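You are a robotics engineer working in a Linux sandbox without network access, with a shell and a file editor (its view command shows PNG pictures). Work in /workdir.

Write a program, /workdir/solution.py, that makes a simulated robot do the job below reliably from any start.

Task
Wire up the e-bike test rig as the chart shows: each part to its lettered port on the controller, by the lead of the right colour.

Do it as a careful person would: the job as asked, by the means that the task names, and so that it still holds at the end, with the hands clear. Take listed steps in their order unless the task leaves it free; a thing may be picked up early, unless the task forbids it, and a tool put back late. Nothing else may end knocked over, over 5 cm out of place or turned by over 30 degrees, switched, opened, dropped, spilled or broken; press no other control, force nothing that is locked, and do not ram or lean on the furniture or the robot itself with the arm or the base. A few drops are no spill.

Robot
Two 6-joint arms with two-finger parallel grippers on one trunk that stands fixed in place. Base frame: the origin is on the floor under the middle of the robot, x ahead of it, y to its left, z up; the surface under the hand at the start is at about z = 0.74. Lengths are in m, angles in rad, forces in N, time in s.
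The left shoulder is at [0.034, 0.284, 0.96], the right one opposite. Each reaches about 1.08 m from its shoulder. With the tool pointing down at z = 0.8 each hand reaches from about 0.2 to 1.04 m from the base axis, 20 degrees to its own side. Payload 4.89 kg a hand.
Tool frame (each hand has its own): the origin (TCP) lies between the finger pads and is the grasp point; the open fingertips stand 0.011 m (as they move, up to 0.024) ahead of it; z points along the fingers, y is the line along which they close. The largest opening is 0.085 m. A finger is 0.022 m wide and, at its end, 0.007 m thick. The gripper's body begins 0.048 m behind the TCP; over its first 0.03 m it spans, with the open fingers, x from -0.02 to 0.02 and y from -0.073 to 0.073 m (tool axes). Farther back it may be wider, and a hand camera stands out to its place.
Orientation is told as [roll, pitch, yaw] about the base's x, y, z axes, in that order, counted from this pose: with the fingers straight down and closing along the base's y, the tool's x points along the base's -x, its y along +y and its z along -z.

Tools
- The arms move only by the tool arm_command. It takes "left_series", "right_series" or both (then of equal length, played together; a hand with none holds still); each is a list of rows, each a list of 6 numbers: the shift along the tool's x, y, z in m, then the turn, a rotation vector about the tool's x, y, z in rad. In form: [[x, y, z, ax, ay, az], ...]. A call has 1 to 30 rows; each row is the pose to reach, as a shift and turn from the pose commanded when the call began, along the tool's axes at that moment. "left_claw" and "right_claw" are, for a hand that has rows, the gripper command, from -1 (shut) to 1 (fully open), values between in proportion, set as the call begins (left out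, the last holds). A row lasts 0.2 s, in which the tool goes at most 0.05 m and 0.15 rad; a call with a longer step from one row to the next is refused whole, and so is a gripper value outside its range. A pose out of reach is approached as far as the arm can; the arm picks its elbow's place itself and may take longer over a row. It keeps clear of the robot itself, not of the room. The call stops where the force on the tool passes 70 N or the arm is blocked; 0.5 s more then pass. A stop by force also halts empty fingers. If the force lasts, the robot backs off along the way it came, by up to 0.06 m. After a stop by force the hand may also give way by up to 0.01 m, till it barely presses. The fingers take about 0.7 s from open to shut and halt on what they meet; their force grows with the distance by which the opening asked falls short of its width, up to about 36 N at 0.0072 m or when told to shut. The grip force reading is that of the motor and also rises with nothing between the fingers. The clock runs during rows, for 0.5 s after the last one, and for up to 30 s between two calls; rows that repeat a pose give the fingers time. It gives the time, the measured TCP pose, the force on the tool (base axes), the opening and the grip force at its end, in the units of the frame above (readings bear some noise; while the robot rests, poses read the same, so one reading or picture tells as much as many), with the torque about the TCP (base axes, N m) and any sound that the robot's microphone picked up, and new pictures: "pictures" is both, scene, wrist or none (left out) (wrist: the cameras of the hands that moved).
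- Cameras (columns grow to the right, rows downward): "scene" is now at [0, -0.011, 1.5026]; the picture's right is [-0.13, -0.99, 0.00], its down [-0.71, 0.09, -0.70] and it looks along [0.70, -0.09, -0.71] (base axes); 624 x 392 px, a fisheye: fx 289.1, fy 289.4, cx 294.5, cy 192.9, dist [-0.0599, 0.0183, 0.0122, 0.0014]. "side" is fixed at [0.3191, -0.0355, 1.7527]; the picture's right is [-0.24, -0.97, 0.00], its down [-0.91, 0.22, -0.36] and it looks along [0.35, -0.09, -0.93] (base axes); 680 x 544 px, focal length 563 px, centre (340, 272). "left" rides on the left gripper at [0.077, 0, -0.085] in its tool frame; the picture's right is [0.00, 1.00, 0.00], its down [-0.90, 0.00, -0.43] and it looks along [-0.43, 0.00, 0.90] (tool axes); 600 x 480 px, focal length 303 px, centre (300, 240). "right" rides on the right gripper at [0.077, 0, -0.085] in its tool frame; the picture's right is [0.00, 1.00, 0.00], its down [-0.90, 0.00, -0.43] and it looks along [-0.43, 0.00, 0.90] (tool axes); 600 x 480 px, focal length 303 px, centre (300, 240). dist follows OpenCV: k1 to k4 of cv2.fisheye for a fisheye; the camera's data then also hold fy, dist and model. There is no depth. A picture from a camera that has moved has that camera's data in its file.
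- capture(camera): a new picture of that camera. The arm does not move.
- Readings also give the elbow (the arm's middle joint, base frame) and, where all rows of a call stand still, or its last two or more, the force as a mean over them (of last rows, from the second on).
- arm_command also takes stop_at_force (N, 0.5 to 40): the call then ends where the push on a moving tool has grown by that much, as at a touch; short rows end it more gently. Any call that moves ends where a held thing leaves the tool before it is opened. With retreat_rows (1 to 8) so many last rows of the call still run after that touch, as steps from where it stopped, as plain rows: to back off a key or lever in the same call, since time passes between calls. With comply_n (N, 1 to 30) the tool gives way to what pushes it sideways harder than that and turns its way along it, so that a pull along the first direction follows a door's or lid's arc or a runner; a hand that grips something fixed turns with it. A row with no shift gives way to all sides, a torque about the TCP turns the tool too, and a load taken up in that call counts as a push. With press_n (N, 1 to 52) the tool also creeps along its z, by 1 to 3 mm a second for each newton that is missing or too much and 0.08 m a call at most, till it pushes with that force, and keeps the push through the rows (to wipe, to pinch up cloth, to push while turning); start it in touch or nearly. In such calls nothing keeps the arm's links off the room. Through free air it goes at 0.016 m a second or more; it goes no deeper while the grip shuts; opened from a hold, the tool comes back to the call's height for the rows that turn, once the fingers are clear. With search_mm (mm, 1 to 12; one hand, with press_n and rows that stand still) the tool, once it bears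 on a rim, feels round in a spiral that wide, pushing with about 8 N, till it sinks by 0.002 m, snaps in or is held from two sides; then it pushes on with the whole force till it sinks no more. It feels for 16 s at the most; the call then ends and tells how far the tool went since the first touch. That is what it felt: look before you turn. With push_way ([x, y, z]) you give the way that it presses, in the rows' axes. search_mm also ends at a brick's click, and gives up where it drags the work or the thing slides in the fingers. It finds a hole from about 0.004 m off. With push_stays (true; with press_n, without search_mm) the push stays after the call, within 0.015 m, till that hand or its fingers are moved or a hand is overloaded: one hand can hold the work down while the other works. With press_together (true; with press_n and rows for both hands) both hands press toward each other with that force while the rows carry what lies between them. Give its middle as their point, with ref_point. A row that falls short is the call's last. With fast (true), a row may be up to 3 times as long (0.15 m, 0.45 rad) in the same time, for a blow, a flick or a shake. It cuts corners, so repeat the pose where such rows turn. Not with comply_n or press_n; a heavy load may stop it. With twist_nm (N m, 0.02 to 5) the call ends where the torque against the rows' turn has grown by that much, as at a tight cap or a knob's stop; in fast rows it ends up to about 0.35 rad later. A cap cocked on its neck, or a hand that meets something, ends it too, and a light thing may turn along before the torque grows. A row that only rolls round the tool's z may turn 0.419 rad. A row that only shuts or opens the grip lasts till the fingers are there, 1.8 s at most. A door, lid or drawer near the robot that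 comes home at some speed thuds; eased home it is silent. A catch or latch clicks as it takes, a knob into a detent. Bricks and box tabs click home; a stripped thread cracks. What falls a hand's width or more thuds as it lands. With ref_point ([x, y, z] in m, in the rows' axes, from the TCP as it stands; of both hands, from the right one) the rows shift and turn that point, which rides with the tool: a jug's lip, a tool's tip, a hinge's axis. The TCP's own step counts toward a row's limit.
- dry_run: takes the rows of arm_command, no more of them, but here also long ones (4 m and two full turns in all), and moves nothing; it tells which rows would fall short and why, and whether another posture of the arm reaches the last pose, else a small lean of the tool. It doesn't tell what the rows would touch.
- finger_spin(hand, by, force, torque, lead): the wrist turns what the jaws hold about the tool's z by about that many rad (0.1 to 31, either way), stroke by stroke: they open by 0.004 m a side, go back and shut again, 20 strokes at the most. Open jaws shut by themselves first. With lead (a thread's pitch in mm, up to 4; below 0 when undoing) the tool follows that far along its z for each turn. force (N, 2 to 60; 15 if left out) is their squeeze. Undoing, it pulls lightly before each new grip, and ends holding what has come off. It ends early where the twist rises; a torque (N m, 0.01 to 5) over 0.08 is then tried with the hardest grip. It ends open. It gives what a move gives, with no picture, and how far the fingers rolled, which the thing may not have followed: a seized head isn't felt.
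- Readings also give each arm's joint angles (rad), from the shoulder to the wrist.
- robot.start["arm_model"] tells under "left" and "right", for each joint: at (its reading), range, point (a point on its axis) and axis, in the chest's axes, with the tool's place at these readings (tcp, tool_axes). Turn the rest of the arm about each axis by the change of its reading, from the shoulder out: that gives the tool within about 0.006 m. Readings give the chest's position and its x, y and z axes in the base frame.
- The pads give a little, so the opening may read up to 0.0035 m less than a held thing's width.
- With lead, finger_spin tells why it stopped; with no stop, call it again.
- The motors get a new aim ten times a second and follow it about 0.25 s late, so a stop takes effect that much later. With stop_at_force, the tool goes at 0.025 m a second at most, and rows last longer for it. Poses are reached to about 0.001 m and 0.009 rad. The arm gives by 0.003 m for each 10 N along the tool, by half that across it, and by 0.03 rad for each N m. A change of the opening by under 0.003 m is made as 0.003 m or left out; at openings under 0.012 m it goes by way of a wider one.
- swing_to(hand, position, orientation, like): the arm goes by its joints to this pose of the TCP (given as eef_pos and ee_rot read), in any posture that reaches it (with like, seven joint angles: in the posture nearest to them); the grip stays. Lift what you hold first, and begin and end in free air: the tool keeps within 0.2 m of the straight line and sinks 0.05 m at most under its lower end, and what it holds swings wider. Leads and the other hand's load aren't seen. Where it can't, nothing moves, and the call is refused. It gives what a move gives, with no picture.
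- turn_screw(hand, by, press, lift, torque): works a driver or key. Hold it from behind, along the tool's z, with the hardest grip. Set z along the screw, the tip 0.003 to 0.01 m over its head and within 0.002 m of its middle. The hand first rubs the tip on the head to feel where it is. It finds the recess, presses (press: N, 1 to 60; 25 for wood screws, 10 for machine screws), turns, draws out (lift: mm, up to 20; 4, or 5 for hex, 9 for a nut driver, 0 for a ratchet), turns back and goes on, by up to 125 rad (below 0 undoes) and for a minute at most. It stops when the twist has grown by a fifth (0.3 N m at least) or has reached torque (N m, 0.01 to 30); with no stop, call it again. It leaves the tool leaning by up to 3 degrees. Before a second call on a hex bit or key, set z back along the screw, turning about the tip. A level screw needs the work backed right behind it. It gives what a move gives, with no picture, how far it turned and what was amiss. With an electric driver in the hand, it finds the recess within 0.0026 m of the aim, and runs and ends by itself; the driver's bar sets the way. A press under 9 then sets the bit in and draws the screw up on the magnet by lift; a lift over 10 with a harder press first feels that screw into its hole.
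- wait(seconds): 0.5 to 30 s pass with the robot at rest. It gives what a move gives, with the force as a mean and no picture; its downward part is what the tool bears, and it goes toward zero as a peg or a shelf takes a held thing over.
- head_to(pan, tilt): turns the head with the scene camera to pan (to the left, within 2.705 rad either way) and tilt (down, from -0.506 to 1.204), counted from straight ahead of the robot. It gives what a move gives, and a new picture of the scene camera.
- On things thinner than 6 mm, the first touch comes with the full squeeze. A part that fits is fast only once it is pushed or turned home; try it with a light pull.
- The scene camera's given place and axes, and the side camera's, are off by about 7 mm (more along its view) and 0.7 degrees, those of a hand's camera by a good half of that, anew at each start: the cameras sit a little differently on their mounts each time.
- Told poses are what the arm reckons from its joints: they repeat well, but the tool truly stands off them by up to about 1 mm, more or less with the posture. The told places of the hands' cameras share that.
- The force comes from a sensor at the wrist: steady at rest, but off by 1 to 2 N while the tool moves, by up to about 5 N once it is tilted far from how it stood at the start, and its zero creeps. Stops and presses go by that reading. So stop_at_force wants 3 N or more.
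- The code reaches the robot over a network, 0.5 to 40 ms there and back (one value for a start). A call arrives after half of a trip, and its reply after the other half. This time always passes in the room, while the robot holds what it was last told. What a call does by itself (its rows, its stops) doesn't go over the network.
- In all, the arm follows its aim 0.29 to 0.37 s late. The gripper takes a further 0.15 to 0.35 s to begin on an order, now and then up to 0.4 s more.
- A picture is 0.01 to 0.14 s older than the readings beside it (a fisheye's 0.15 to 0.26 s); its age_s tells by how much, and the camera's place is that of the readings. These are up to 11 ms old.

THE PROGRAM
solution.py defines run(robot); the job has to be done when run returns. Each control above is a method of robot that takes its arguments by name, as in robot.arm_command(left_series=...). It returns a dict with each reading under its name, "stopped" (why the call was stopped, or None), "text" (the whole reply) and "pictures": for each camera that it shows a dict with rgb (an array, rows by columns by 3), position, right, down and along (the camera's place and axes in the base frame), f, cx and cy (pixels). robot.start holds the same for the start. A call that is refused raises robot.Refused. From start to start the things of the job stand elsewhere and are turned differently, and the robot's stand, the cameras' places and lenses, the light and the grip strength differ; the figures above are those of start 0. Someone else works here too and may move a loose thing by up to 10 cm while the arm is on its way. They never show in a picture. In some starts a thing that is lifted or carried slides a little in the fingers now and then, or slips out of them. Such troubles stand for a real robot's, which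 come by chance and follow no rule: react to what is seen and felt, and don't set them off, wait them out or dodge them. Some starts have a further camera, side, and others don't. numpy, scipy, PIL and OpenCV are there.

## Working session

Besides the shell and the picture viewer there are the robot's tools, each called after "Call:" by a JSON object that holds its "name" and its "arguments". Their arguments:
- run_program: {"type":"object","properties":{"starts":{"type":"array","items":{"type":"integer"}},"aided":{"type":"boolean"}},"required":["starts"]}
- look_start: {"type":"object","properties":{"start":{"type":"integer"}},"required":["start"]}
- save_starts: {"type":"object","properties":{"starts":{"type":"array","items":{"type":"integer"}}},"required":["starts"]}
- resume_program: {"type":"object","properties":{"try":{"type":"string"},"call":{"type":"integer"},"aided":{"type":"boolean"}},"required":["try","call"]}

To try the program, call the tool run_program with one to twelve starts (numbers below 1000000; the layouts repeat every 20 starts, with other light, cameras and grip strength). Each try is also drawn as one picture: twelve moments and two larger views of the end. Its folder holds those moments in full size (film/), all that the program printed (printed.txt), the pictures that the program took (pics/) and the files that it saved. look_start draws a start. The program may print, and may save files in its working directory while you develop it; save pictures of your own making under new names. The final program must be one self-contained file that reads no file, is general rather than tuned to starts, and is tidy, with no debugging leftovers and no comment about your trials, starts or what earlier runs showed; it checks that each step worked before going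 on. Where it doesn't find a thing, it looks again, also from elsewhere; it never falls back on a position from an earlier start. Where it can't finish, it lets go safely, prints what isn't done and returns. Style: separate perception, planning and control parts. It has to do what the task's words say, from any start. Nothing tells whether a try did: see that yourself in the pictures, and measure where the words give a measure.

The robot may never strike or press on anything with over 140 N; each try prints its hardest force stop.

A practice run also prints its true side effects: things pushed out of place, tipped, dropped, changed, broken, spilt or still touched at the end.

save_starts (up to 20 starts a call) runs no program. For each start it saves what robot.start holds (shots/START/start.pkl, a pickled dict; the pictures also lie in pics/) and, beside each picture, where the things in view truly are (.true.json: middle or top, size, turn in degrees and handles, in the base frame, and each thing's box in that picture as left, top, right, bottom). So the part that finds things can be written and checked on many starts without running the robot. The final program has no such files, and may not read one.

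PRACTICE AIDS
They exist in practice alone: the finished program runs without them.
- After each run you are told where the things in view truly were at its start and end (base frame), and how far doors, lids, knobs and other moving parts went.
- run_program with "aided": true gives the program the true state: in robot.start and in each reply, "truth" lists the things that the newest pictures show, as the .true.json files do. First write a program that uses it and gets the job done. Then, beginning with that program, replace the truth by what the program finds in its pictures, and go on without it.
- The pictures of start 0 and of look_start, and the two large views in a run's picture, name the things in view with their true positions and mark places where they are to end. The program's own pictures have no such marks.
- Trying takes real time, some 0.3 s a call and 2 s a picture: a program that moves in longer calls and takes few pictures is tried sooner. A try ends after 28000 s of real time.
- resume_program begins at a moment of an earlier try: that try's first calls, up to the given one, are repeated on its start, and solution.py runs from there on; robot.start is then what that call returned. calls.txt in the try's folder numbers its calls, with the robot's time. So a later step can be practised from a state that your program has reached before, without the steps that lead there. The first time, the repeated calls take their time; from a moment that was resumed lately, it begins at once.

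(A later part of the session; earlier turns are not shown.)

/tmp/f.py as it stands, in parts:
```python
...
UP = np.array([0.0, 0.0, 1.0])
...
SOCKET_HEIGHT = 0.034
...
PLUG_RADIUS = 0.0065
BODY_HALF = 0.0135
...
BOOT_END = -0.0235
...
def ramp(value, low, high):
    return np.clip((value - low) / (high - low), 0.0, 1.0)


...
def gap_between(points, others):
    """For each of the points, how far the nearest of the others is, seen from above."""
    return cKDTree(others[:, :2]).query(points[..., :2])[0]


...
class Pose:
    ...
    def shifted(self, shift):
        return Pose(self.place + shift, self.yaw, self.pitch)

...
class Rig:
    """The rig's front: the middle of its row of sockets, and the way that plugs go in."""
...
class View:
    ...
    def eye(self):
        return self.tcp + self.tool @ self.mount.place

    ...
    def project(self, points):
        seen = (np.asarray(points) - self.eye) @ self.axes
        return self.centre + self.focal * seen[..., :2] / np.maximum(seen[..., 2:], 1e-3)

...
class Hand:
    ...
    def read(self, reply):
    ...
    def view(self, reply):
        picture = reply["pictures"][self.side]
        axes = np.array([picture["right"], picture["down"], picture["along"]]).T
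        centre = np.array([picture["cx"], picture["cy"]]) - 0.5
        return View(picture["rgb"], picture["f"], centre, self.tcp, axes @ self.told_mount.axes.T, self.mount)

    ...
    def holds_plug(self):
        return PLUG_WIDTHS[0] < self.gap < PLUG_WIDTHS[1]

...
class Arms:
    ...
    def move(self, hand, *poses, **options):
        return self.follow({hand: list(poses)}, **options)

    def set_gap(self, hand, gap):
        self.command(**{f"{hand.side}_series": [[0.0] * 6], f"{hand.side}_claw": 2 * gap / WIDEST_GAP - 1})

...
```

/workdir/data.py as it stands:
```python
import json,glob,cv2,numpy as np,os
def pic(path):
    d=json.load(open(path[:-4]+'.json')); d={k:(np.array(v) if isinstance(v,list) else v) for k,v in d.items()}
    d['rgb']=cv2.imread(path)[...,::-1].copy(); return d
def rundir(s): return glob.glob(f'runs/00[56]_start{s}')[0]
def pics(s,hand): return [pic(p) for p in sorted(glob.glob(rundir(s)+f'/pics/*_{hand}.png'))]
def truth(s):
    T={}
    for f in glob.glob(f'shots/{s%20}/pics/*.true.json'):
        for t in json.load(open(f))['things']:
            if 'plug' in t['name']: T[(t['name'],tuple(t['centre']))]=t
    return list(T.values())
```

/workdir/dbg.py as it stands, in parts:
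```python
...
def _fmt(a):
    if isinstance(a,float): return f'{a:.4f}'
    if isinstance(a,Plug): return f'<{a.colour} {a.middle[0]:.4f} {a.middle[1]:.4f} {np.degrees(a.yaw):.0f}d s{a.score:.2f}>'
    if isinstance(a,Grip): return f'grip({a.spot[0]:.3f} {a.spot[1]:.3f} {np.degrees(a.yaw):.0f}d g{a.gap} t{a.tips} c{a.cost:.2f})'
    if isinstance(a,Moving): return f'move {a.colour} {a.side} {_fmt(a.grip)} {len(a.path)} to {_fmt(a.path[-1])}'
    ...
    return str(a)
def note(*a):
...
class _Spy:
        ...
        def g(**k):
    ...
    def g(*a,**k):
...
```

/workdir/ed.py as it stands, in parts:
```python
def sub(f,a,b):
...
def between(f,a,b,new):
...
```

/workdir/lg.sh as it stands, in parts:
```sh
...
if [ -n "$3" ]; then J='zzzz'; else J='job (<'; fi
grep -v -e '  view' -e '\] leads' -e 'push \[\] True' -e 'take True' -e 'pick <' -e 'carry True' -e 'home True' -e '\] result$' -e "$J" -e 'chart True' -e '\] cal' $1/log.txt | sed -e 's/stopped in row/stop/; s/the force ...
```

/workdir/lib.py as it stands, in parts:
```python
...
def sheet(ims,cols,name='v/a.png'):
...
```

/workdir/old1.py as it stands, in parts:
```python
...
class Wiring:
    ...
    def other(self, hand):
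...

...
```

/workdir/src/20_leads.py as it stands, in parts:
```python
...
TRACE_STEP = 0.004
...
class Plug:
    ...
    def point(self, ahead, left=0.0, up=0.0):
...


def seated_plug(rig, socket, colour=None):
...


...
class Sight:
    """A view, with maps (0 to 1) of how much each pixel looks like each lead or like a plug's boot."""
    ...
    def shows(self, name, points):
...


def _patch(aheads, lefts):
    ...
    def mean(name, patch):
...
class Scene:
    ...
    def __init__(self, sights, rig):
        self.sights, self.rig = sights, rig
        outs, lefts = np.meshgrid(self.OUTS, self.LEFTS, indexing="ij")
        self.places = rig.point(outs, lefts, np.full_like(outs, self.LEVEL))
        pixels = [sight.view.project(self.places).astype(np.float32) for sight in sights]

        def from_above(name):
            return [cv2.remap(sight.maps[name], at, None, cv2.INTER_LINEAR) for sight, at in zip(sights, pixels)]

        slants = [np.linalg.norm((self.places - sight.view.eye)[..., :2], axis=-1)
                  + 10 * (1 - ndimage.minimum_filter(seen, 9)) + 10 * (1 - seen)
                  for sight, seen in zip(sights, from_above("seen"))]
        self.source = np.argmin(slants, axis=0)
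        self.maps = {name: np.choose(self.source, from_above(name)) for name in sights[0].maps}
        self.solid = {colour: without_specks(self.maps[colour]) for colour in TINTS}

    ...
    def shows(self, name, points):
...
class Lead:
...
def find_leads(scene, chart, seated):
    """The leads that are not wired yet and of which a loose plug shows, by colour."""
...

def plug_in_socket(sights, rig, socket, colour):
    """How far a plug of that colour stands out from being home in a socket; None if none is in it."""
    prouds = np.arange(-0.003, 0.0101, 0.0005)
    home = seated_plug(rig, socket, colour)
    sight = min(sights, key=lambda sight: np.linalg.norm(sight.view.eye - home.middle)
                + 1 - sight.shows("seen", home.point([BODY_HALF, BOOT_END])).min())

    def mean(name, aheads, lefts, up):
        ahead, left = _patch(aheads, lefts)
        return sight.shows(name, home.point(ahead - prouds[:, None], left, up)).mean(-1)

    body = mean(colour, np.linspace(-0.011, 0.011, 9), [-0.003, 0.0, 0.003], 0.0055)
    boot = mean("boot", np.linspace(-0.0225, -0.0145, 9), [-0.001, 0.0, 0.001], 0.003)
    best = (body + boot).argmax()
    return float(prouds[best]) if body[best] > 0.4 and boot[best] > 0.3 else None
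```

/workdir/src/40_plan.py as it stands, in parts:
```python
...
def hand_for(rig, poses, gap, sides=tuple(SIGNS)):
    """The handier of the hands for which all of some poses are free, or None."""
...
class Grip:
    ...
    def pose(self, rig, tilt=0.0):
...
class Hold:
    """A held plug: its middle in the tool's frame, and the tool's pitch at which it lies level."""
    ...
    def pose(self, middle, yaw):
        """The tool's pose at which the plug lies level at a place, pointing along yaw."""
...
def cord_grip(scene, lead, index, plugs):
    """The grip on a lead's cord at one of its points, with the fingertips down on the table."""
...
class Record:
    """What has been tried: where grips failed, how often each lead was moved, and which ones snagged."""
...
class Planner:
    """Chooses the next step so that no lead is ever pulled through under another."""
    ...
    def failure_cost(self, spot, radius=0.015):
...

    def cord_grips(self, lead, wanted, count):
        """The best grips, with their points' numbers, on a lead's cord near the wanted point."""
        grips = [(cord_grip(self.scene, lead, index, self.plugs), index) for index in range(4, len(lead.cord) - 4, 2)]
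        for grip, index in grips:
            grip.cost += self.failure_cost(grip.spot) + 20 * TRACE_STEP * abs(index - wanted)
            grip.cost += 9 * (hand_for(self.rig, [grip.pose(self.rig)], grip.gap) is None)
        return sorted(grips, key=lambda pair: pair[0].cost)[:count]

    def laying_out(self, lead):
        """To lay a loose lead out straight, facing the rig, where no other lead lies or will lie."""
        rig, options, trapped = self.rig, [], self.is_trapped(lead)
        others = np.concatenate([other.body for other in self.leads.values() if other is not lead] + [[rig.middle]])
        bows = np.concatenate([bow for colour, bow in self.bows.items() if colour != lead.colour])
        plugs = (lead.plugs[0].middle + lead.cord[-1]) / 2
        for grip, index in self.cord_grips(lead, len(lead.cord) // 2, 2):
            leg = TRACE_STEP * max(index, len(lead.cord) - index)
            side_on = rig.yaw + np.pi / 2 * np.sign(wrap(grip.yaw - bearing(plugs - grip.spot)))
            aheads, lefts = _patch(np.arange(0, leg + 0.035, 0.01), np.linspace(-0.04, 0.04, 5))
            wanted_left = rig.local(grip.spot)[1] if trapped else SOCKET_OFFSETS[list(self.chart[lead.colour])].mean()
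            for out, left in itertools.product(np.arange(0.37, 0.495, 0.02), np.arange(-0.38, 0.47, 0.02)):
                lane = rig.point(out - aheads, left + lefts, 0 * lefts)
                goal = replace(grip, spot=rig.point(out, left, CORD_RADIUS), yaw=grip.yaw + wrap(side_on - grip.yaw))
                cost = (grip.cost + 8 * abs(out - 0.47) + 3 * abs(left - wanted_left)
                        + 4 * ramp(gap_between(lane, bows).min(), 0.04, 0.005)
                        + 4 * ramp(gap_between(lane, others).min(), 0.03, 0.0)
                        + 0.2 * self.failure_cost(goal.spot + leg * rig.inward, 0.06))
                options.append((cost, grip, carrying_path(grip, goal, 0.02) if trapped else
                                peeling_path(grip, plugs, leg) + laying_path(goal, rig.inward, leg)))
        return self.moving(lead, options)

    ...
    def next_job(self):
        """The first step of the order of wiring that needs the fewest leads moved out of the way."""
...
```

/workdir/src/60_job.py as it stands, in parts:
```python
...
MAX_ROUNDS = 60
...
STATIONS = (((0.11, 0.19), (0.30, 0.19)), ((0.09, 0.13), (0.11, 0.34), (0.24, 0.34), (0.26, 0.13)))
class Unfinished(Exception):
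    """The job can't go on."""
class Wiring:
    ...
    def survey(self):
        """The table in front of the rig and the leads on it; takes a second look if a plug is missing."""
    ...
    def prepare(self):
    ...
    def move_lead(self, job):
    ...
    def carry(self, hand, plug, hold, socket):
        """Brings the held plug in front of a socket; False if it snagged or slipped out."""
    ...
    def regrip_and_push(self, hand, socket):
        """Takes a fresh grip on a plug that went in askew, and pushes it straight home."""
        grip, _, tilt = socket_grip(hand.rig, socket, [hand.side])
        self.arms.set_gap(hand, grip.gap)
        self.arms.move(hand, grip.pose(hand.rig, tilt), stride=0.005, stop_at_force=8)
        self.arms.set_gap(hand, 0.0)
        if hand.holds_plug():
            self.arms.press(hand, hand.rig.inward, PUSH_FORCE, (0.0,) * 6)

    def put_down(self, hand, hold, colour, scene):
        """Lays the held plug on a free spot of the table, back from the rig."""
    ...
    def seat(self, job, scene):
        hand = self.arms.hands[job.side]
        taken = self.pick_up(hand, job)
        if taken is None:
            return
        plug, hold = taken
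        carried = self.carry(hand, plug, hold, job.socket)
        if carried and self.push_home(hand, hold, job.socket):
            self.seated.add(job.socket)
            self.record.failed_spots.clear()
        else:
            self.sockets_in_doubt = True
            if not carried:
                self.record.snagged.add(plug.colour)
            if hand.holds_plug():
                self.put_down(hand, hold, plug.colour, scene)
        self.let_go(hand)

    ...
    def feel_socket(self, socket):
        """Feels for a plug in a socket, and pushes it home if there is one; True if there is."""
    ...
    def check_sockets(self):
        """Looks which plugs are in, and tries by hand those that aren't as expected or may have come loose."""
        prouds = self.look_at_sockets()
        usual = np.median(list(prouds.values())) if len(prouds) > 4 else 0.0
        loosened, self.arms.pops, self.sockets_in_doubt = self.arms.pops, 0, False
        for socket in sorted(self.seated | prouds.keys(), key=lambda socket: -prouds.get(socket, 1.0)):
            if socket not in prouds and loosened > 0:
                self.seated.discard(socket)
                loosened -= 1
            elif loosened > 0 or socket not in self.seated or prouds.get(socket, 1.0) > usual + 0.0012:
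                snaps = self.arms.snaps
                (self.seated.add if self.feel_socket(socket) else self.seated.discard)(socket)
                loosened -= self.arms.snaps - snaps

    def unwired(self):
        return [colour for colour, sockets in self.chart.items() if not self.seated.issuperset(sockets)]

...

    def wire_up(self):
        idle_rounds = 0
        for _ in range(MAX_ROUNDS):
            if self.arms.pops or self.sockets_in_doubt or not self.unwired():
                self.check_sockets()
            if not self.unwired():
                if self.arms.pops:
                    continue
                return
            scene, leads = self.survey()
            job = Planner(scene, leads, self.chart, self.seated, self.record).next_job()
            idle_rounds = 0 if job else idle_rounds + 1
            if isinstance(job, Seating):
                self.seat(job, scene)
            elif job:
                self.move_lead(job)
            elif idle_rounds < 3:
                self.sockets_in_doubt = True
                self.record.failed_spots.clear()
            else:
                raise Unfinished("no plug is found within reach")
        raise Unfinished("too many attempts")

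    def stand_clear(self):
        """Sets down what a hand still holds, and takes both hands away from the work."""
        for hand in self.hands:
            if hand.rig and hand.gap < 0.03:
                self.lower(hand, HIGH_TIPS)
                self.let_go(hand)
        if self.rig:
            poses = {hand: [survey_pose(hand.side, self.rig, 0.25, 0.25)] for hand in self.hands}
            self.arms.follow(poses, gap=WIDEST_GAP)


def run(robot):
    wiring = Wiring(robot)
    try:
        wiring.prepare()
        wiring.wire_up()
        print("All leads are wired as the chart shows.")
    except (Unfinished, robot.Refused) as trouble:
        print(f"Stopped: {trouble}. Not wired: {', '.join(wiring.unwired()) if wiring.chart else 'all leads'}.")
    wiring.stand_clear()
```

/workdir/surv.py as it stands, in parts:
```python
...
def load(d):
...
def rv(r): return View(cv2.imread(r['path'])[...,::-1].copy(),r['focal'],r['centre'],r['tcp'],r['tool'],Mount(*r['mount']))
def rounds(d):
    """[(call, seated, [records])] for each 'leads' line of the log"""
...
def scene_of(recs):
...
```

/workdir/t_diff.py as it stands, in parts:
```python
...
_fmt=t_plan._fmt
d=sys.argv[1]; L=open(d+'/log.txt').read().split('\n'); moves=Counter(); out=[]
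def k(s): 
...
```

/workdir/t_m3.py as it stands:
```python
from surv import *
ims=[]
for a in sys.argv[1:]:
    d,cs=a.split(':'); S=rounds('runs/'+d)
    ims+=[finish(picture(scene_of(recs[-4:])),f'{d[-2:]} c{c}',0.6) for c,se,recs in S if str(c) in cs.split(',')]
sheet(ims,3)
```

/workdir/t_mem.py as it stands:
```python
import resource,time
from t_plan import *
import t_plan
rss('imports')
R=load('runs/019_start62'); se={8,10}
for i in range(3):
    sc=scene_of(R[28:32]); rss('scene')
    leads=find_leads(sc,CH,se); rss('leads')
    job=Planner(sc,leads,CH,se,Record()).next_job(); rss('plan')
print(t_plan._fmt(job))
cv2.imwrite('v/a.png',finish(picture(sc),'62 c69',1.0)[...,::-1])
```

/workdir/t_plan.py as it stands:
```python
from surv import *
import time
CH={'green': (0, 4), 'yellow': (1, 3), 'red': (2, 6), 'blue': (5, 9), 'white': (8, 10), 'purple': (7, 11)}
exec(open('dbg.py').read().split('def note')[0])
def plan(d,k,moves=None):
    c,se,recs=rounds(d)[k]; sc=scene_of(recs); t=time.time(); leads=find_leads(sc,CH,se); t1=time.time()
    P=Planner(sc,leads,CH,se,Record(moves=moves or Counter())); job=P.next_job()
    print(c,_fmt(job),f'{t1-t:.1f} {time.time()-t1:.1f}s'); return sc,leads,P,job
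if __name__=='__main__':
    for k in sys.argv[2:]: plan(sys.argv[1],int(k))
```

View /workdir/v/a.png

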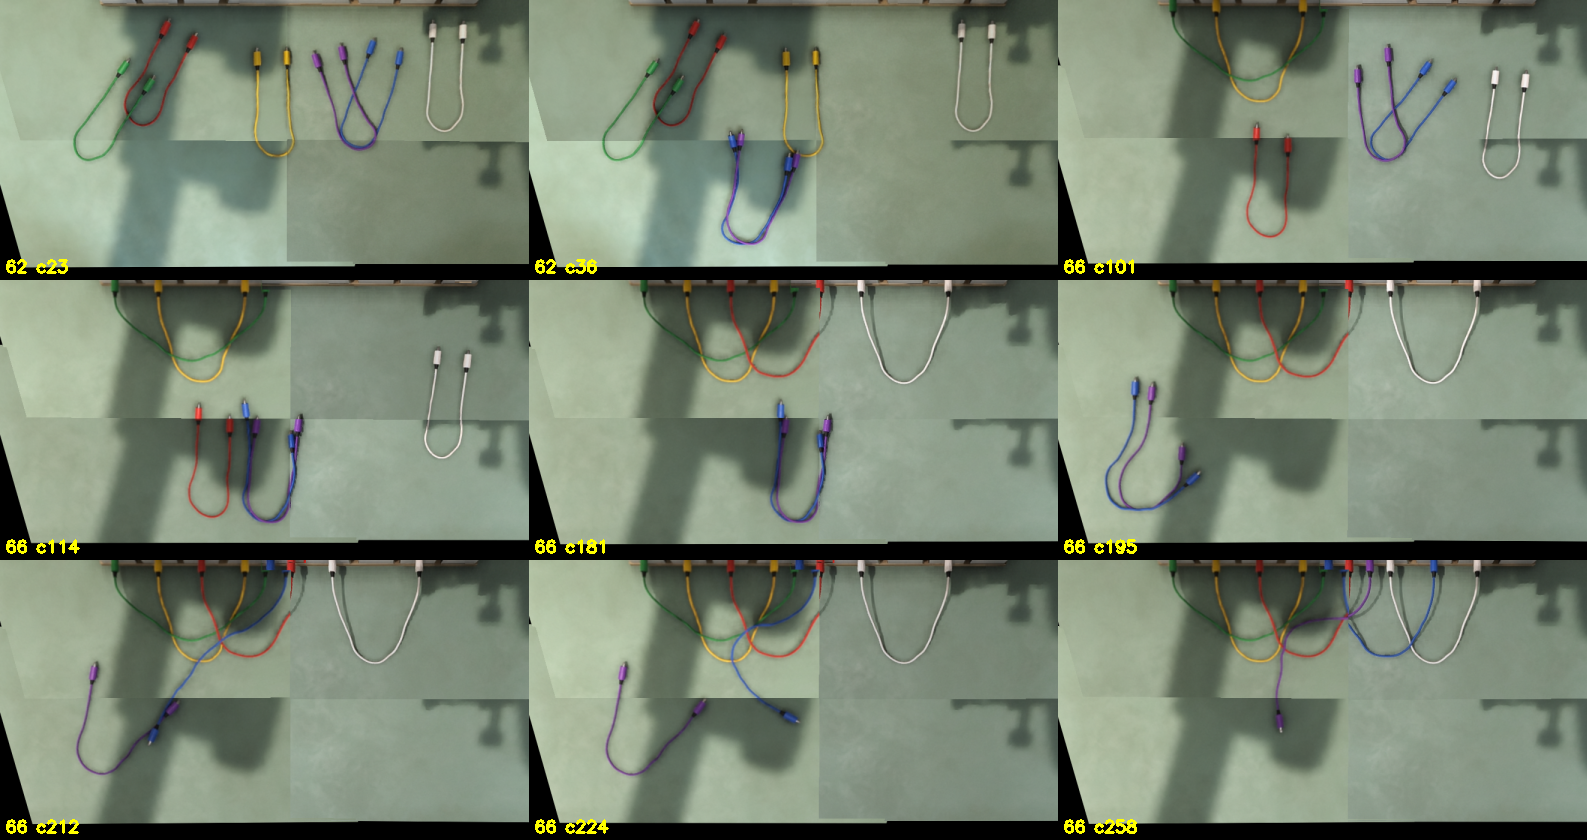

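```bash
cd /workdir; python - <<'EOF'
from ed import *
L='20_leads.py'; P='40_plan.py'; J='60_job.py'
between(L,'        pixels = [sight.view.project(self.places)','        self.solid =','''        self.source = np.zeros(outs.shape, np.uint8)
        self.maps = {name: np.zeros(outs.shape, np.float32) for name in sights[0].maps}
        least = np.full(outs.shape, np.inf)
        for index, sight in enumerate(sights):
            pixels = sight.view.project(self.places).astype(np.float32)
            seen = cv2.remap(sight.maps["seen"], pixels, None, cv2.INTER_LINEAR)
            slant = (np.linalg.norm(self.places[..., :2] - sight.view.eye[:2], axis=-1)
                     + 10 * (1 - ndimage.minimum_filter(seen, 9)) + 10 * (1 - seen))
            better = slant < least
            least[better], self.source[better] = slant[better], index
            for name, image in self.maps.items():
                np.copyto(image, cv2.remap(sight.maps[name], pixels, None, cv2.INTER_LINEAR), where=better)
''')
between(P,'    def cord_grips(self','    def laying_out','''    def other_bodies(self, lead):
        """Points along the other leads that aren't wired yet, also where they are hidden."""
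        return np.concatenate([other.body for other in self.leads.values() if other is not lead] + [[self.rig.middle]])

    def cord_grips(self, lead, wanted, count):
        """The best grips, with their points' numbers, on a lead's cord near the wanted point."""
        grips = [(cord_grip(self.scene, lead, index, self.plugs), index) for index in range(4, len(lead.cord) - 4, 2)]
        gaps = ndimage.minimum_filter1d(gap_between(lead.cord, self.other_bodies(lead)), 7)
        for grip, index in grips:
            grip.cost += self.failure_cost(grip.spot) + 20 * TRACE_STEP * abs(index - wanted)
            grip.cost += 5 * ramp(gaps[index], 0.013, 0.008)
            grip.cost += 9 * (hand_for(self.rig, [grip.pose(self.rig)], grip.gap) is None)
        return sorted(grips, key=lambda pair: pair[0].cost)[:count]

''')
sub(P,'''        others = np.concatenate([other.body for other in self.leads.values() if other is not lead] + [[rig.middle]])
''','''        others = self.other_bodies(lead)
''')
between(J,'    def wire_up(self):','    def stand_clear','''    def take_a_step(self):
        """Surveys the table and seats a plug or moves a lead; False if nothing can be done."""
        scene, leads = self.survey()
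        job = Planner(scene, leads, self.chart, self.seated, self.record).next_job()
        if isinstance(job, Seating):
            self.seat(job, scene)
        elif job:
            self.move_lead(job)
        return job is not None

    def wire_up(self):
        idle_rounds = 0
        for _ in range(MAX_ROUNDS):
            if self.arms.pops or self.sockets_in_doubt or not self.unwired():
                self.check_sockets()
            if not self.unwired():
                if not self.arms.pops:
                    return
            elif self.take_a_step():
                idle_rounds = 0
            elif (idle_rounds := idle_rounds + 1) < 3:
                self.sockets_in_doubt = True
                self.record.failed_spots.clear()
            else:
                raise Unfinished("no plug is found within reach")
        raise Unfinished("too many attempts")

''')
EOF
sed -i 's/^print(t_plan._fmt(job))/print(t_plan._fmt(job))/; s/    sc=scene_of(R\[28:32\])/    sc=leads=job=None; sc=scene_of(R[28:32])/' t_mem.py; python t_mem.py
cat > t_grips.py <<'EOF'
from t_plan import *
import t_plan
d=sys.argv[1]; L=open(d+'/log.txt').read().split('\n'); moves=Counter(); out=[]
for c,se,recs in rounds(d):
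    old=next((l for l in L if l.startswith(f'[{c} ') and '] job' in l),'] job x').split('] job ')[1]
    if old.startswith('move'):
        sc=scene_of(recs[-4:]); leads=find_leads(sc,CH,se)
        job=Planner(sc,leads,CH,se,Record(moves=Counter(moves))).next_job(); new=t_plan._fmt(job)
        if new.split()[:5]!=old.split()[:5]:
            idx=np.linalg.norm(leads[job.colour].cord-job.grip.spot,axis=1).argmin() if isinstance(job,Moving) else ''
            out.append(f'{d[-2:]} c{c} {old[:62]} -> {new[:130]} idx {idx}'.replace(' g0.018 t0.0 ',' ').replace('g0.018 t0.003 ',''))
        moves[old.split()[1]]+=1
print('\n'.join(out))
EOF
ls -d runs/019_start* runs/015_start{46,55,59,61}| xargs -P 2 -n 1 python t_grips.py | grep .; python t_m3.py 019_start63:99,238 019_start73:244
```

```text
imports 92 MB peak; 92 MB now; 1.0 s cpu
scene 232 MB peak; 232 MB now; 2.0 s cpu
leads 233 MB peak; 233 MB now; 2.8 s cpu
plan 234 MB peak; 235 MB now; 4.1 s cpu
scene 234 MB peak; 235 MB now; 5.0 s cpu
leads 234 MB peak; 234 MB now; 5.9 s cpu
plan 234 MB peak; 235 MB now; 7.4 s cpu
scene 234 MB peak; 235 MB now; 8.1 s cpu
leads 234 MB peak; 234 MB now; 9.0 s cpu
plan 234 MB peak; 235 MB now; 10.1 s cpu
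move purple left grip(0.299 0.122 82d g0.018 t0.0 c5.91) 10 to grip(0.305 -0.220 90d g0.018 t0.003 c5.91)
46 c101 move purple right grip(0.521 -0.169 -58d c0.00) 10 -> move purple right grip(0.576 -0.177 33d c1.28) 10 to grip(0.334 -0.030 90d c1.28) idx 64
55 c131 move red right grip(0.596 0.004 45d c0.08) 3 to gr -> (<red 0.6294 0.0374 43d s0.91> grip(0.626 0.034 43d g0.026 t0.0018 c0.00) left 0.0000 2 0.0000) idx 
55 c260 move purple right grip(0.553 -0.102 -59d c0.08) 3  -> (<purple 0.5827 -0.1386 -45d s0.92> grip(0.575 -0.131 -45d g0.019 t0.0047 c1.40) right 0.0000 11 1.4026) idx 
59 c23 move white right grip(0.431 -0.360 -67d c0.00) 10  -> move purple right grip(0.514 -0.048 81d c0.08) 10 to grip(0.304 -0.140 90d c0.08) idx 48
59 c196 move blue right grip(0.544 -0.268 39d c0.08) 3 to  -> (<blue 0.5970 -0.2528 6d s0.98> grip(0.586 -0.254 6d g0.026 t0.0018 c0.40) right 0.0000 5 0.4000) idx 
62 c23 move purple left grip(0.495 -0.183 -49d c0.87) 10  -> move purple left grip(0.544 -0.178 37d c1.44) 10 to grip(0.285 0.120 90d c1.44) idx 66
66 c101 move purple right grip(0.521 -0.168 -59d c0.00) 10 -> move purple right grip(0.576 -0.177 29d c1.28) 10 to grip(0.335 -0.030 90d c1.28) idx 64
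66 c181 move blue left grip(0.401 -0.069 -24d c3.09) 10 to -> move blue right grip(0.399 0.023 -3d c8.09) 10 to grip(0.335 -0.170 90d c8.09) idx 38
70 c23 move purple right grip(0.554 0.001 86d c0.40) 10 t -> move purple right grip(0.555 -0.007 -81d c0.56) 10 to grip(0.285 -0.120 -90d c0.56) idx 56
```

View /workdir/v/a.png

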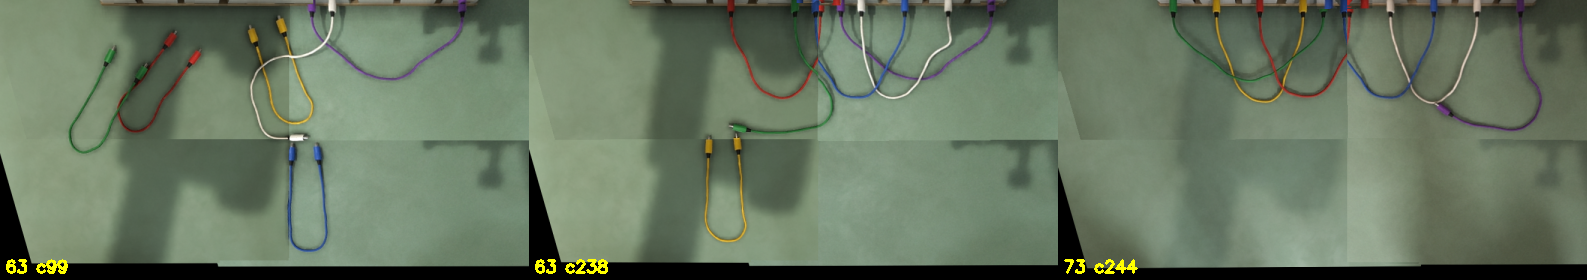

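```bash
cd /workdir; cat > b2.py <<'EOF'
def go(w,robot):
    global STATIONS
    if len(w.seated)==0:
        n=[0]; carry,push=w.carry,w.push_home
        def c(hand,plug,hold,socket):
            n[0]+=1
            if n[0]==4:
                note('FAULT slip'); w.arms.move(hand,hand.pose.shifted(0.06*UP),stride=0.01); w.arms.set_gap(hand,0.02); w.arms.set_gap(hand,0.0)
            if n[0]==9:
                note('FAULT abort'); w.arms.move(hand,hand.pose.shifted(0.06*UP),stride=0.01); raise Unfinished('test')
            return carry(hand,plug,hold,socket)
        def p(hand,hold,socket):
            if n[0]==1: note('FAULT slide 3mm'); hold=Hold(hold.middle+[0.002,0,0.003],hold.pitch)
            if n[0]==2: note('FAULT no push'); return False
            if n[0]==6: note('FAULT slide 12mm'); hold=Hold(hold.middle+[0.0,0,-0.012],hold.pitch)
            if n[0]==8: note('FAULT slide 5mm side'); hold=Hold(hold.middle+[-0.006,0.004,0.0],hold.pitch)
            return push(hand,hold,socket)
        w.carry,w.push_home=c,p
        keep=STATIONS; STATIONS=STATIONS[1:]; sc,leads=w.survey(); STATIONS=keep; note('result')
    try: w.wire_up()
    except Unfinished as e: note('unfinished',e)
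    w.stand_clear(); note('result')
EOF
python mkres2.py b2.py runs/019_start62:67 runs/019_start66:21
```

```text
runs/019_start62:67 167 [8]
runs/019_start66:21 50 []
```

```bash
cd /workdir; sed -i 's/}, \[8\])/}, [8, 10])/' solution.py; grep -o "}, \[[0-9, ]*\])" solution.py
```

```text
}, [8, 10])
}, [])
```

Call:
{"name": "resume_program", "arguments": {"try": "019_start66", "call": 21}}

```text
start 66: the program ran to its end; ended at 618 s after 221 calls; force stops 0; side effects: none; picture: runs/020_start66/film.png
truly, at the start (base frame, m): green lead middle [0.545, 0.239, 0.743]; green plug middle [0.661, 0.267, 0.746], turned -91.0 degrees; green plug middle [0.659, 0.207, 0.746], turned -91.0 degrees; yellow lead middle [0.62, -0.026, 0.743]; yellow plug middle [0.733, 0.01, 0.746], turned -87.0 degrees; yellow plug middle [0.736, -0.05, 0.746], turned -87.0 degrees; red lead middle [0.677, 0.078, 0.743]; red plug middle [0.791, 0.111, 0.746], turned -89.0 degrees; red plug middle [0.793, 0.051, 0.746], turned -89.0 degrees; blue lead middle [0.588, -0.181, 0.743]; blue plug middle [0.698, -0.227, 0.746], turned -125.0 degrees; blue plug middle [0.662, -0.276, 0.746], turned -127.0 degrees; white lead middle [0.562, -0.383, 0.743]; white plug middle [0.68, -0.366, 0.746], turned -96.0 degrees; white plug middle [0.673, -0.426, 0.746], turned -96.0 degrees; purple lead middle [0.591, -0.14, 0.745]
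truly, at the end (base frame, m): green lead middle [0.722, 0.12, 0.76]; green plug middle [0.812, 0.265, 0.774], turned -89.0 degrees; green plug middle [0.812, -0.013, 0.774], turned -90.0 degrees; yellow lead middle [0.704, 0.104, 0.754]; yellow plug middle [0.812, 0.185, 0.774], turned -90.0 degrees; yellow plug middle [0.812, 0.025, 0.774], turned -90.0 degrees; red lead middle [0.647, 0.126, 0.752]; red plug middle [0.812, 0.105, 0.775], turned -90.0 degrees; red plug middle [0.568, -0.004, 0.746], turned 175.0 degrees; blue lead middle [0.588, -0.181, 0.743]; blue plug middle [0.698, -0.227, 0.746], turned -125.0 degrees; blue plug middle [0.662, -0.276, 0.747], turned -127.0 degrees; white lead middle [0.562, -0.383, 0.743]; white plug middle [0.68, -0.366, 0.746], turned -96.0 degrees; white plug middle [0.673, -0.426, 0.746], turned -96.0 degrees; purple lead middle [0.588, -0.142, 0.744]
```

Call:
{"name": "resume_program", "arguments": {"try": "019_start62", "call": 67}}

```text
start 62: the program ran to its end; ended at 851 s after 261 calls; force stops 0; side effects: none; picture: runs/021_start62/film.png
truly, at the start (base frame, m): green lead middle [0.537, 0.35, 0.744]; green plug middle [0.65, 0.31, 0.746], turned -124.0 degrees; green plug middle [0.615, 0.259, 0.747], turned -123.0 degrees; yellow lead middle [0.552, 0.01, 0.743]; yellow plug middle [0.667, 0.044, 0.746], turned -88.0 degrees; yellow plug middle [0.669, -0.016, 0.746], turned -88.0 degrees; red lead middle [0.611, 0.253, 0.743]; red plug middle [0.727, 0.227, 0.746], turned -117.0 degrees; red plug middle [0.699, 0.173, 0.746], turned -117.0 degrees; blue lead middle [0.57, -0.176, 0.743]; blue plug middle [0.689, -0.185, 0.746], turned -110.0 degrees; blue plug middle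 [0.668, -0.241, 0.746], turned -101.0 degrees; white lead middle [0.606, -0.333, 0.743]; white plug middle [0.722, -0.307, 0.746], turned -92.0 degrees; white plug middle [0.72, -0.367, 0.746], turned -92.0 degrees; purple lead middle [0.561, -0.14, 0.744]
truly, at the end (base frame, m): green lead middle [0.672, 0.176, 0.758]; green plug middle [0.762, 0.315, 0.774], turned -90.0 degrees; green plug middle [0.762, 0.037, 0.774], turned -90.0 degrees; yellow lead middle [0.654, 0.153, 0.762]; yellow plug middle [0.762, 0.235, 0.774], turned -90.0 degrees; yellow plug middle [0.762, 0.075, 0.774], turned -90.0 degrees; red lead middle [0.656, 0.057, 0.756]; red plug middle [0.762, 0.155, 0.774], turned -90.0 degrees; red plug middle [0.762, -0.039, 0.774], turned -90.0 degrees; blue lead middle [0.656, -0.099, 0.758]; blue plug middle [0.762, -0.001, 0.774], turned -90.0 degrees; blue plug middle [0.762, -0.195, 0.774], turned -90.0 degrees; white lead middle [0.653, -0.196, 0.755]; white plug middle [0.762, -0.115, 0.774], turned -90.0 degrees; white plug middle [0.762, -0.275, 0.774], turned -90.0 degrees; purple lead middle [0.671, -0.214, 0.762]
```

```bash
cd /workdir; grep -v "view\|leads\|result$\|pick <\|as was asked" runs/020_start66/log.txt | cut -c1-140; echo; sh lg.sh runs/021_start62 160; grep -c "leads" runs/020_start66/log.txt; grep leads runs/020_start66/log.txt | head -2 | cut -c1-600
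```

```text
[7 t68 r63] job move red left grip(0.598 0.074 88d g0.018 t0.0 c0.08) 10 to grip(0.355 0.090 90d g0.018 t0.003 c0.08)
[13 t84 r76] take True left grip(0.598 0.074 88d g0.018 t0.0 c0.08) 0.0000 0.0031
[20 t105 r114] job (<yellow 0.7331 0.0114 4d s0.94> grip(0.728 0.011 4d g0.026 t0.0018 c0.00) left 0.2100 1 1.1885)
[26 t119 r125] take True left grip(0.730 0.011 4d g0.026 t0.0018 c0.00) 0.2100 0.0127
[27 t131 r150] carry True 0.0127 [-0.6 -0.1  1.4]
[27 t131 r150] FAULT slide 3mm
[31 t137 r157] push [] False [0.0307 0.2553 0.059 ]
[34 t147 r173]    ! [] stopped in row 3 (left hand): it sank and bears again, or is held from two sides; the commanded pose is now the measu
[35 t148 r174] push [search_mm] False [0.0221 0.2547 0.0593]
[37 t152 r184] push [ref_point] True [0.0172 0.2549 0.0574]
[42 t159 r193] push [] False [0.0248 0.2551 0.0552]
[42 t159 r193] home True
[47 t168 r206] job (<yellow 0.7415 -0.0464 -54d s0.93> grip(0.739 -0.042 -54d g0.026 t0.0018 c0.00) left 0.0000 3 0.0000)
[53 t184 r220] take True left grip(0.739 -0.042 -50d g0.026 t0.0018 c0.00) 0.0000 0.0127
[54 t191 r237] carry True 0.0127 [-1.2  0.1  0.1]
[54 t191 r237] FAULT no push
[62 t213 r271] sockets 1:-0.5
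[62 t213 r271] result checked [1]
[64 t217 r279] job (<yellow 0.6426 0.0002 -49d s0.95> grip(0.639 0.004 -49d g0.026 t0.0018 c0.00) left 0.0000 3 0.0000)
[70 t233 r292] take True left grip(0.640 0.004 -49d g0.026 t0.0018 c0.00) 0.0000 0.0127
[71 t243 r315] carry True 0.0127 [-0.2  0.   1.1]
[75 t248 r325] push [] True [0.0168 0.0951 0.0537]
[75 t248 r325] home True
[80 t258 r337] job (<green 0.6596 0.2079 -3d s0.98> grip(0.655 0.208 -3d g0.026 t0.0018 c0.00) left 0.0000 4 2.0991)
[86 t272 r346] take True left grip(0.655 0.207 -1d g0.026 t0.0018 c0.00) 0.0000 0.0127
[86 t272 r346] FAULT slip
[91 t290 r359] carry False 0.0000 [-0.4 -0.1  1. ]
[96 t299 r367] sockets 1:-0.5 3:-0.5
[96 t299 r367] result checked [1 3]
[98 t303 r373] job (<green 0.6634 0.2079 1d s0.99> grip(0.658 0.208 1d g0.026 t0.0018 c0.00) left 0.0000 4 2.0956)
[104 t316 r385] take True left grip(0.659 0.208 -0d g0.026 t0.0018 c0.00) 0.0000 0.0127
[106 t332 r421] carry True 0.0127 [-0.2  0.7  0.6]
[110 t337 r432] push [] True [0.0167 0.0569 0.053 ]
[110 t337 r432] home True
[115 t346 r443] job (<green 0.6694 0.2627 77d s0.95> grip(0.668 0.258 77d g0.026 t0.0018 c0.00) left 0.0000 0 0.0000)
[121 t360 r457] take True left grip(0.668 0.256 77d g0.026 t0.0018 c0.00) 0.0000 0.0127
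[122 t369 r481] carry True 0.0127 [-0.6 -0.3  1.5]
[122 t369 r481] FAULT slide 12mm
[126 t375 r494] push [] False [0.0266 0.3348 0.0412]
[130 t396 r548] push [search_mm] False [0.0265 0.3325 0.0491]
[130 t396 r548] home False
[138 t415 r580] sockets 1:-0.5 3:-1.0 4:-1.0
[138 t415 r580] result checked [1 3 4]
[140 t419 r587] job move green left grip(0.625 0.064 -62d g0.018 t0.0 c1.28) 3 to grip(0.710 -0.083 -81d g0.018 t0.003 c1.28)
[146 t434 r600] take True left grip(0.625 0.064 -62d g0.018 t0.0 c1.28) 0.0000 0.0031
[152 t453 r639] job move green left grip(0.673 0.109 74d g0.018 t0.0 c0.08) 3 to grip(0.648 0.066 43d g0.018 t0.003 c0.08)
[158 t468 r652] take True left grip(0.673 0.109 74d g0.018 t0.0 c0.08) 0.0000 0.0019
[164 t484 r677] job (<green 0.6871 0.1040 39d s0.96> grip(0.683 0.101 39d g0.026 t0.0018 c0.00) left 0.0000 0 0.0000)
[170 t498 r686] take True left grip(0.685 0.101 39d g0.026 t0.0018 c0.00) 0.0000 0.0127
[172 t511 r709] carry True 0.0127 [ 0.4 -0.1  0.9]
[176 t516 r721] push [] True [0.0164 0.3349 0.0541]
[176 t516 r721] home True
[181 t526 r731] job (<red 0.5726 0.1045 -5d s0.89> grip(0.568 0.105 -5d g0.026 t0.0018 c0.00) left 0.0000 2 1.6218)
[187 t539 r740] take True left grip(0.569 0.105 -6d g0.026 t0.0018 c0.00) 0.0000 0.0127
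[189 t552 r762] carry True 0.0127 [-0.6 -0.1  0.3]
[189 t552 r762] FAULT slide 5mm side
[193 t558 r768] push [] False [0.0262 0.171  0.0534]
[195 t562 r778] push [ref_point] False [0.0262 0.1708 0.053 ]
[198 t571 r792]    ! [heard: snap] stopped in row 3 (left hand): it sank and bears again, or is held from two sides; the commanded pose is n
[199 t572 r794] push [search_mm] True [0.0155 0.1747 0.0547]
[204 t578 r801] push [] False [0.02   0.175  0.0535]
[204 t578 r801] home True
[209 t588 r813] job (<red 0.5679 -0.0013 -90d s0.95> grip(0.568 0.004 -90d g0.026 t0.0018 c0.00) right 0.0000 6 0.0000)
[215 t604 r826] take True right grip(0.567 0.002 -90d g0.026 t0.0018 c0.00) 0.0000 0.0127
[215 t604 r826] FAULT abort
[216 t606 r829] unfinished test

[3] job move purple left (0.300 0.129 74d c5.80) 10 to (0.305 -0.220 90d)
[16] job move purple left (0.408 -0.273 -15d c5.56) 3 to (0.338 -0.313 -15d)
[28] job move purple left (0.286 -0.201 29d c5.40) 10 to (0.305 -0.120 90d)
[41] job move purple right (0.425 -0.066 4d c0.08) 3 to (0.321 -0.006 3d)
[87] job move yellow left (0.474 0.007 89d c0.08) 10 to (0.305 0.160 90d)
[134] job move green left (0.470 0.396 56d c0.00) 10 to (0.305 0.040 90d)
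[197] job move green left (0.506 0.092 -80d c0.08) 3 to (0.506 0.012 -128d)
[260] sockets 0:-1.5 1:-1.5 2:-1.0 3:-1.5 4:-1.5 5:-1.5 6:-1.0 7:-1.0 8:-1.5 9:-1.0 10:-1.0 11:-1.0
[260] result checked [0 1 2 3 4 5 6 7 8 9 10 11]
13
[5 t60 r52] leads [] [[green [<green 0.6606 0.2675 -1d s0.94> <green 0.6594 0.2074 -1d s0.94>] {}] [yellow [<yellow 0.7358 -0.0488 5d s0.89> <yellow 0.7330 0.0111 4d s0.88>] {}] [red [<red 0.7920 0.1118 2d s0.93> <red 0.7940 0.0517 1d s0.91>] {}] [blue [<blue 0.6617 -0.2765 -37d s0.97> <blue 0.6979 -0.2283 -35d s0.91>] {'purple': 31}] [white [<white 0.6735 -0.4256 -6d s0.87> <white 0.6802 -0.3657 -6d s0.83>] {}] [purple [<purple 0.6828 -0.0937 1d s0.94> <purple 0.7248 -0.1537 5d s0.92>] {}]]
[7 t68 r61] leads [] [[green [<green 0.6590 0.2077 -3d s0.97> <green 0.6604 0.2671 -2d s0.90>] {}] [yellow [<yellow 0.7363 -0.0478 4d s0.94> <yellow 0.7327 0.0116 4d s0.92>] {}] [red [<red 0.7937 0.0521 0d s0.97> <red 0.7920 0.1119 2d s0.94>] {}] [blue [<blue 0.6619 -0.2765 -37d s0.94> <blue 0.6979 -0.2281 -35d s0.91>] {'purple': 31}] [white [<white 0.6730 -0.4260 -7d s0.93> <white 0.6799 -0.3662 -6d s0.90>] {}] [purple [<purple 0.6830 -0.0937 1d s0.97> <purple 0.7251 -0.1539 3d s0.95>] {}]]
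```

```bash
cd /workdir; cat > t_sock.py <<'EOF'
from t_plan import *
import lib
ims=[]
for d in sys.argv[1:]:
    R=load(d)[-4:]; rigs={r['side']:Rig(*r['rig']) for r in R}; rig=Rig(np.mean([g.middle for g in rigs.values()],0),np.mean([g.yaw for g in rigs.values()]))
    S=[Sight(rv(r),rigs[r['side']],SOCKET_HEIGHT+PLUG_RADIUS) for r in R]
    print([plug_in_socket([s],rig,6,'red') for s in S],plug_in_socket(S,rig,6,'red'))
    home=seated_plug(rig,6); l,a=np.meshgrid(np.linspace(0.05,-0.05,200),np.linspace(0.03,-0.07,200)); P=home.point(a,l,0.004)
    for s in S[2:]:
        ims.append(cv2.remap(s.view.rgb,s.view.project(P).astype(np.float32),None,cv2.INTER_LINEAR))
        for n in ('red','boot'): ims.append(np.repeat((255*s.shows(n,P)).astype(np.uint8)[...,None],3,-1))
sheet(ims,6)
EOF
python t_sock.py runs/019_start71 runs/019_start72
```

```text
[None, None, -0.001, None] None
[None, None, -0.001, None] None
```

View /workdir/v/a.png

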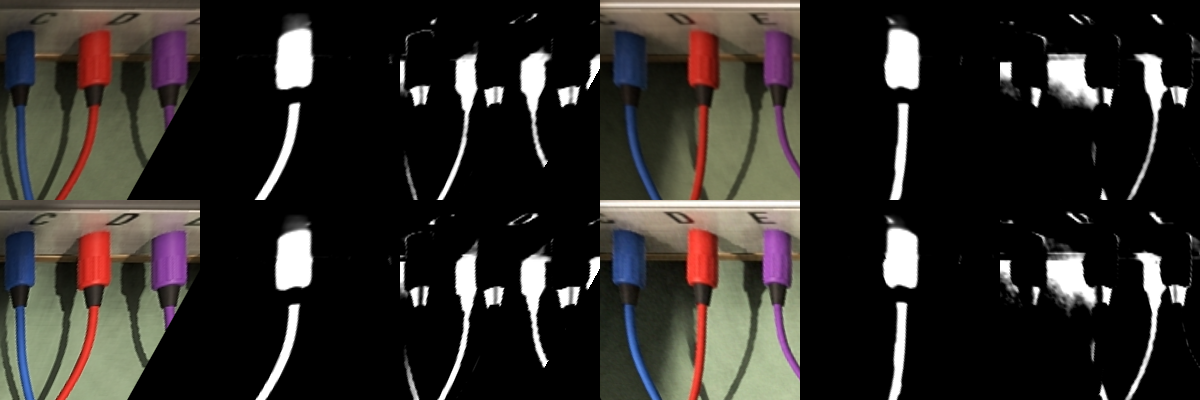

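```bash
cd /workdir; python - <<'EOF'
from ed import *
L='20_leads.py'; J='60_job.py'
between(L,'def plug_in_socket(',None,'''def plug_in_socket(sights, rig, socket, colour):
    """How far a plug of that colour stands out from being home in a socket; None if none shows in it."""
    prouds = np.arange(-0.003, 0.0101, 0.0005)
    home = seated_plug(rig, socket, colour)
    bodies, boots = (home.point(ahead - prouds[:, None], left, up) for (ahead, left), up in (
        (_patch(np.linspace(-0.011, 0.011, 9), [-0.003, 0.0, 0.003]), 0.0055),
        (_patch(np.linspace(-0.0225, -0.0145, 9), [-0.001, 0.0, 0.001]), 0.003)))
    in_sight = [sight for sight in sights if sight.shows("seen", home.point([BODY_HALF, BOOT_END])).min() > 0.9]
    for sight in sorted(in_sight, key=lambda sight: np.linalg.norm(sight.view.eye - home.middle))[:2]:
        body, boot = sight.shows(colour, bodies).mean(-1), sight.shows("boot", boots).mean(-1)
        best = (body + boot).argmax()
        if body[best] > 0.4 and boot[best] > 0.3:
            return float(prouds[best])
    return None


''')
between(J,'        for socket in sorted(self.seated | prouds.keys()','    def unwired','''        for socket in sorted(self.seated | prouds.keys(), key=lambda socket: -prouds.get(socket, 1.0)):
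            if loosened > 0 or socket not in self.seated or prouds.get(socket, 1.0) > usual + 0.0012:
                snaps = self.arms.snaps
                if self.feel_socket(socket):
                    self.seated.add(socket)
                    loosened -= self.arms.snaps - snaps
                elif socket not in prouds:
                    self.seated.discard(socket)
                    loosened -= 1

''')
sub(J,'''            if not carried:
                self.record.snagged.add(plug.colour)
            if hand.holds_plug():
''','''            if hand.holds_plug():
                if not carried:
                    self.record.snagged.add(plug.colour)
''')
between(J,'def run(robot):',None,'''def run(robot):
    wiring = Wiring(robot)
    try:
        wiring.prepare()
        wiring.wire_up()
        print("All leads are wired as the chart shows.")
    except Exception as trouble:  # Whatever ends the job early, the hands still have to let go.
        print(f"Stopped: {trouble!r}. Not wired: {', '.join(wiring.unwired()) if wiring.chart else 'all leads'}.")
    wiring.stand_clear()
''')
EOF
cat > t_sock2.py <<'EOF'
from t_plan import *
# every socket check of some runs: which sockets show a plug, against what the log says was seated
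for d in sys.argv[1:]:
    R=load(d); Ls=open(d+'/log.txt').read().split('\n')
    for l in Ls:
        m=re.match(r'\[(\d+) [^\]]*\] sockets (.*)',l)
        if not m: continue
        recs=[r for r in R if r['call'] in (int(m[1])-1,int(m[1]))]; rigs={r['side']:Rig(*r['rig']) for r in recs}; rig=Rig(np.mean([g.middle for g in rigs.values()],0),np.mean([g.yaw for g in rigs.values()]))
        S=[Sight(rv(r),rigs[r['side']],SOCKET_HEIGHT+PLUG_RADIUS) for r in recs]
        P={k:plug_in_socket(S,rig,k,c) for c,v in CH.items() for k in v}
        new=' '.join(f'{k}:{1000*P[k]:.1f}' for k in sorted(P) if P[k] is not None)
        print(d[5:],m[1],'same' if new==m[2] else f'\n  old {m[2]}\n  new {new}')
EOF
python t_sock2.py runs/019_start{63,71,72} runs/020_start66 runs/015_start58 runs/016_start60 runs/017_start53
cat src/*.py > /tmp/f.py; python lint.py /tmp/f.py; awk 'length>120 {print FILENAME": "FNR": "length}' /tmp/f.py; python - <<'EOF'
import re
s=open('/tmp/f.py').read().split('\n')
for i,l in enumerate(s):
    if l.startswith('# ====') and not s[i-1].startswith('#'):
        n=0
        while s[i-1-n]=='': n+=1
        print(i,n,s[i+1])
    if l!=l.rstrip(): print('trail',i)
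print(repr('\n'.join(s[-3:])))
EOF
grep -n "#" /tmp/f.py | grep -v "=====" | cut -c1-140
```

```text
019_start63 301 same
019_start71 260 
  old 0:-1.5 1:-1.5 2:-1.5 3:-1.5 4:-1.5 5:-1.5 7:-1.5 8:-1.0 9:-1.0 10:-1.0 11:-1.0
  new 0:-1.5 1:-1.5 2:-1.5 3:-1.5 4:-1.5 5:-1.5 6:-1.0 7:-1.5 8:-1.0 9:-1.0 10:-1.0 11:-1.0
019_start72 249 
  old 0:-1.0 1:-1.0 2:-0.5 3:-1.0 4:0.0 5:-0.5 7:-2.0 8:-2.0 9:-1.5 10:-2.0 11:-2.0
  new 0:-1.0 1:-1.0 2:-0.5 3:-1.0 4:0.0 5:-0.5 6:-1.0 7:-2.0 8:-2.0 9:-1.5 10:-2.0 11:-2.0
020_start66 62 same
020_start66 96 same
020_start66 138 same
015_start58 310 same
015_start58 404 same
016_start60 39 same
017_start53 34 same
unused run 1705
16 1 # Geometry
125 2 # Perception: hand camera pictures
204 2 # Perception: the rig
322 2 # Perception: the leads
656 2 # Perception: the chart and the rig's labels
786 2 # Planning: where a hand can be
852 2 # Planning: how to grip
978 2 # Planning: what to do next
1242 2 # Control: the hands
1358 2 # Control: the job
'        print(f"Stopped: {trouble!r}. Not wired: {\', \'.join(wiring.unwired()) if wiring.chart else \'all leads\'}.")\n    wiring.stand_clear()\n'
18:# Geometry
24:# The sockets, from left to right along the rig's front, counted from its middle.
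33:PADDLE_LEFT, PADDLE_HEIGHT = 0.255, 0.085  # The throttle's paddle sticks out past the front.
35:# A plug, along its axis from the middle of its coloured body.
127:# Perception: hand camera pictures
206:# Perception: the rig
324:# Perception: the leads
327:# Each lead's tint against the mat: log(red / green) and log(blue / green).
658:# Perception: the chart and the rig's labels
661:# The chart leans back behind the rig.  On it, places are told to the left and up the slope.
788:# Planning: where a hand can be
854:# Planning: how to grip
980:# Planning: what to do next
1244:# Control: the hands
1360:# Control: the job
1370:# Where both cameras stop (out from the rig, to their own side) for a survey, and for a second look.
1388:    # --- Looking ---
1436:    # --- Getting to know the room ---
1493:    # --- Taking and letting go ---
1530:    # --- Moving a lead out of the way ---
1545:    # --- Seating a plug ---
1633:    # --- Checking ---
1665:    # --- The whole job ---
1711:    except Exception as trouble:  # Whatever ends the job early, the hands still have to let go.
```

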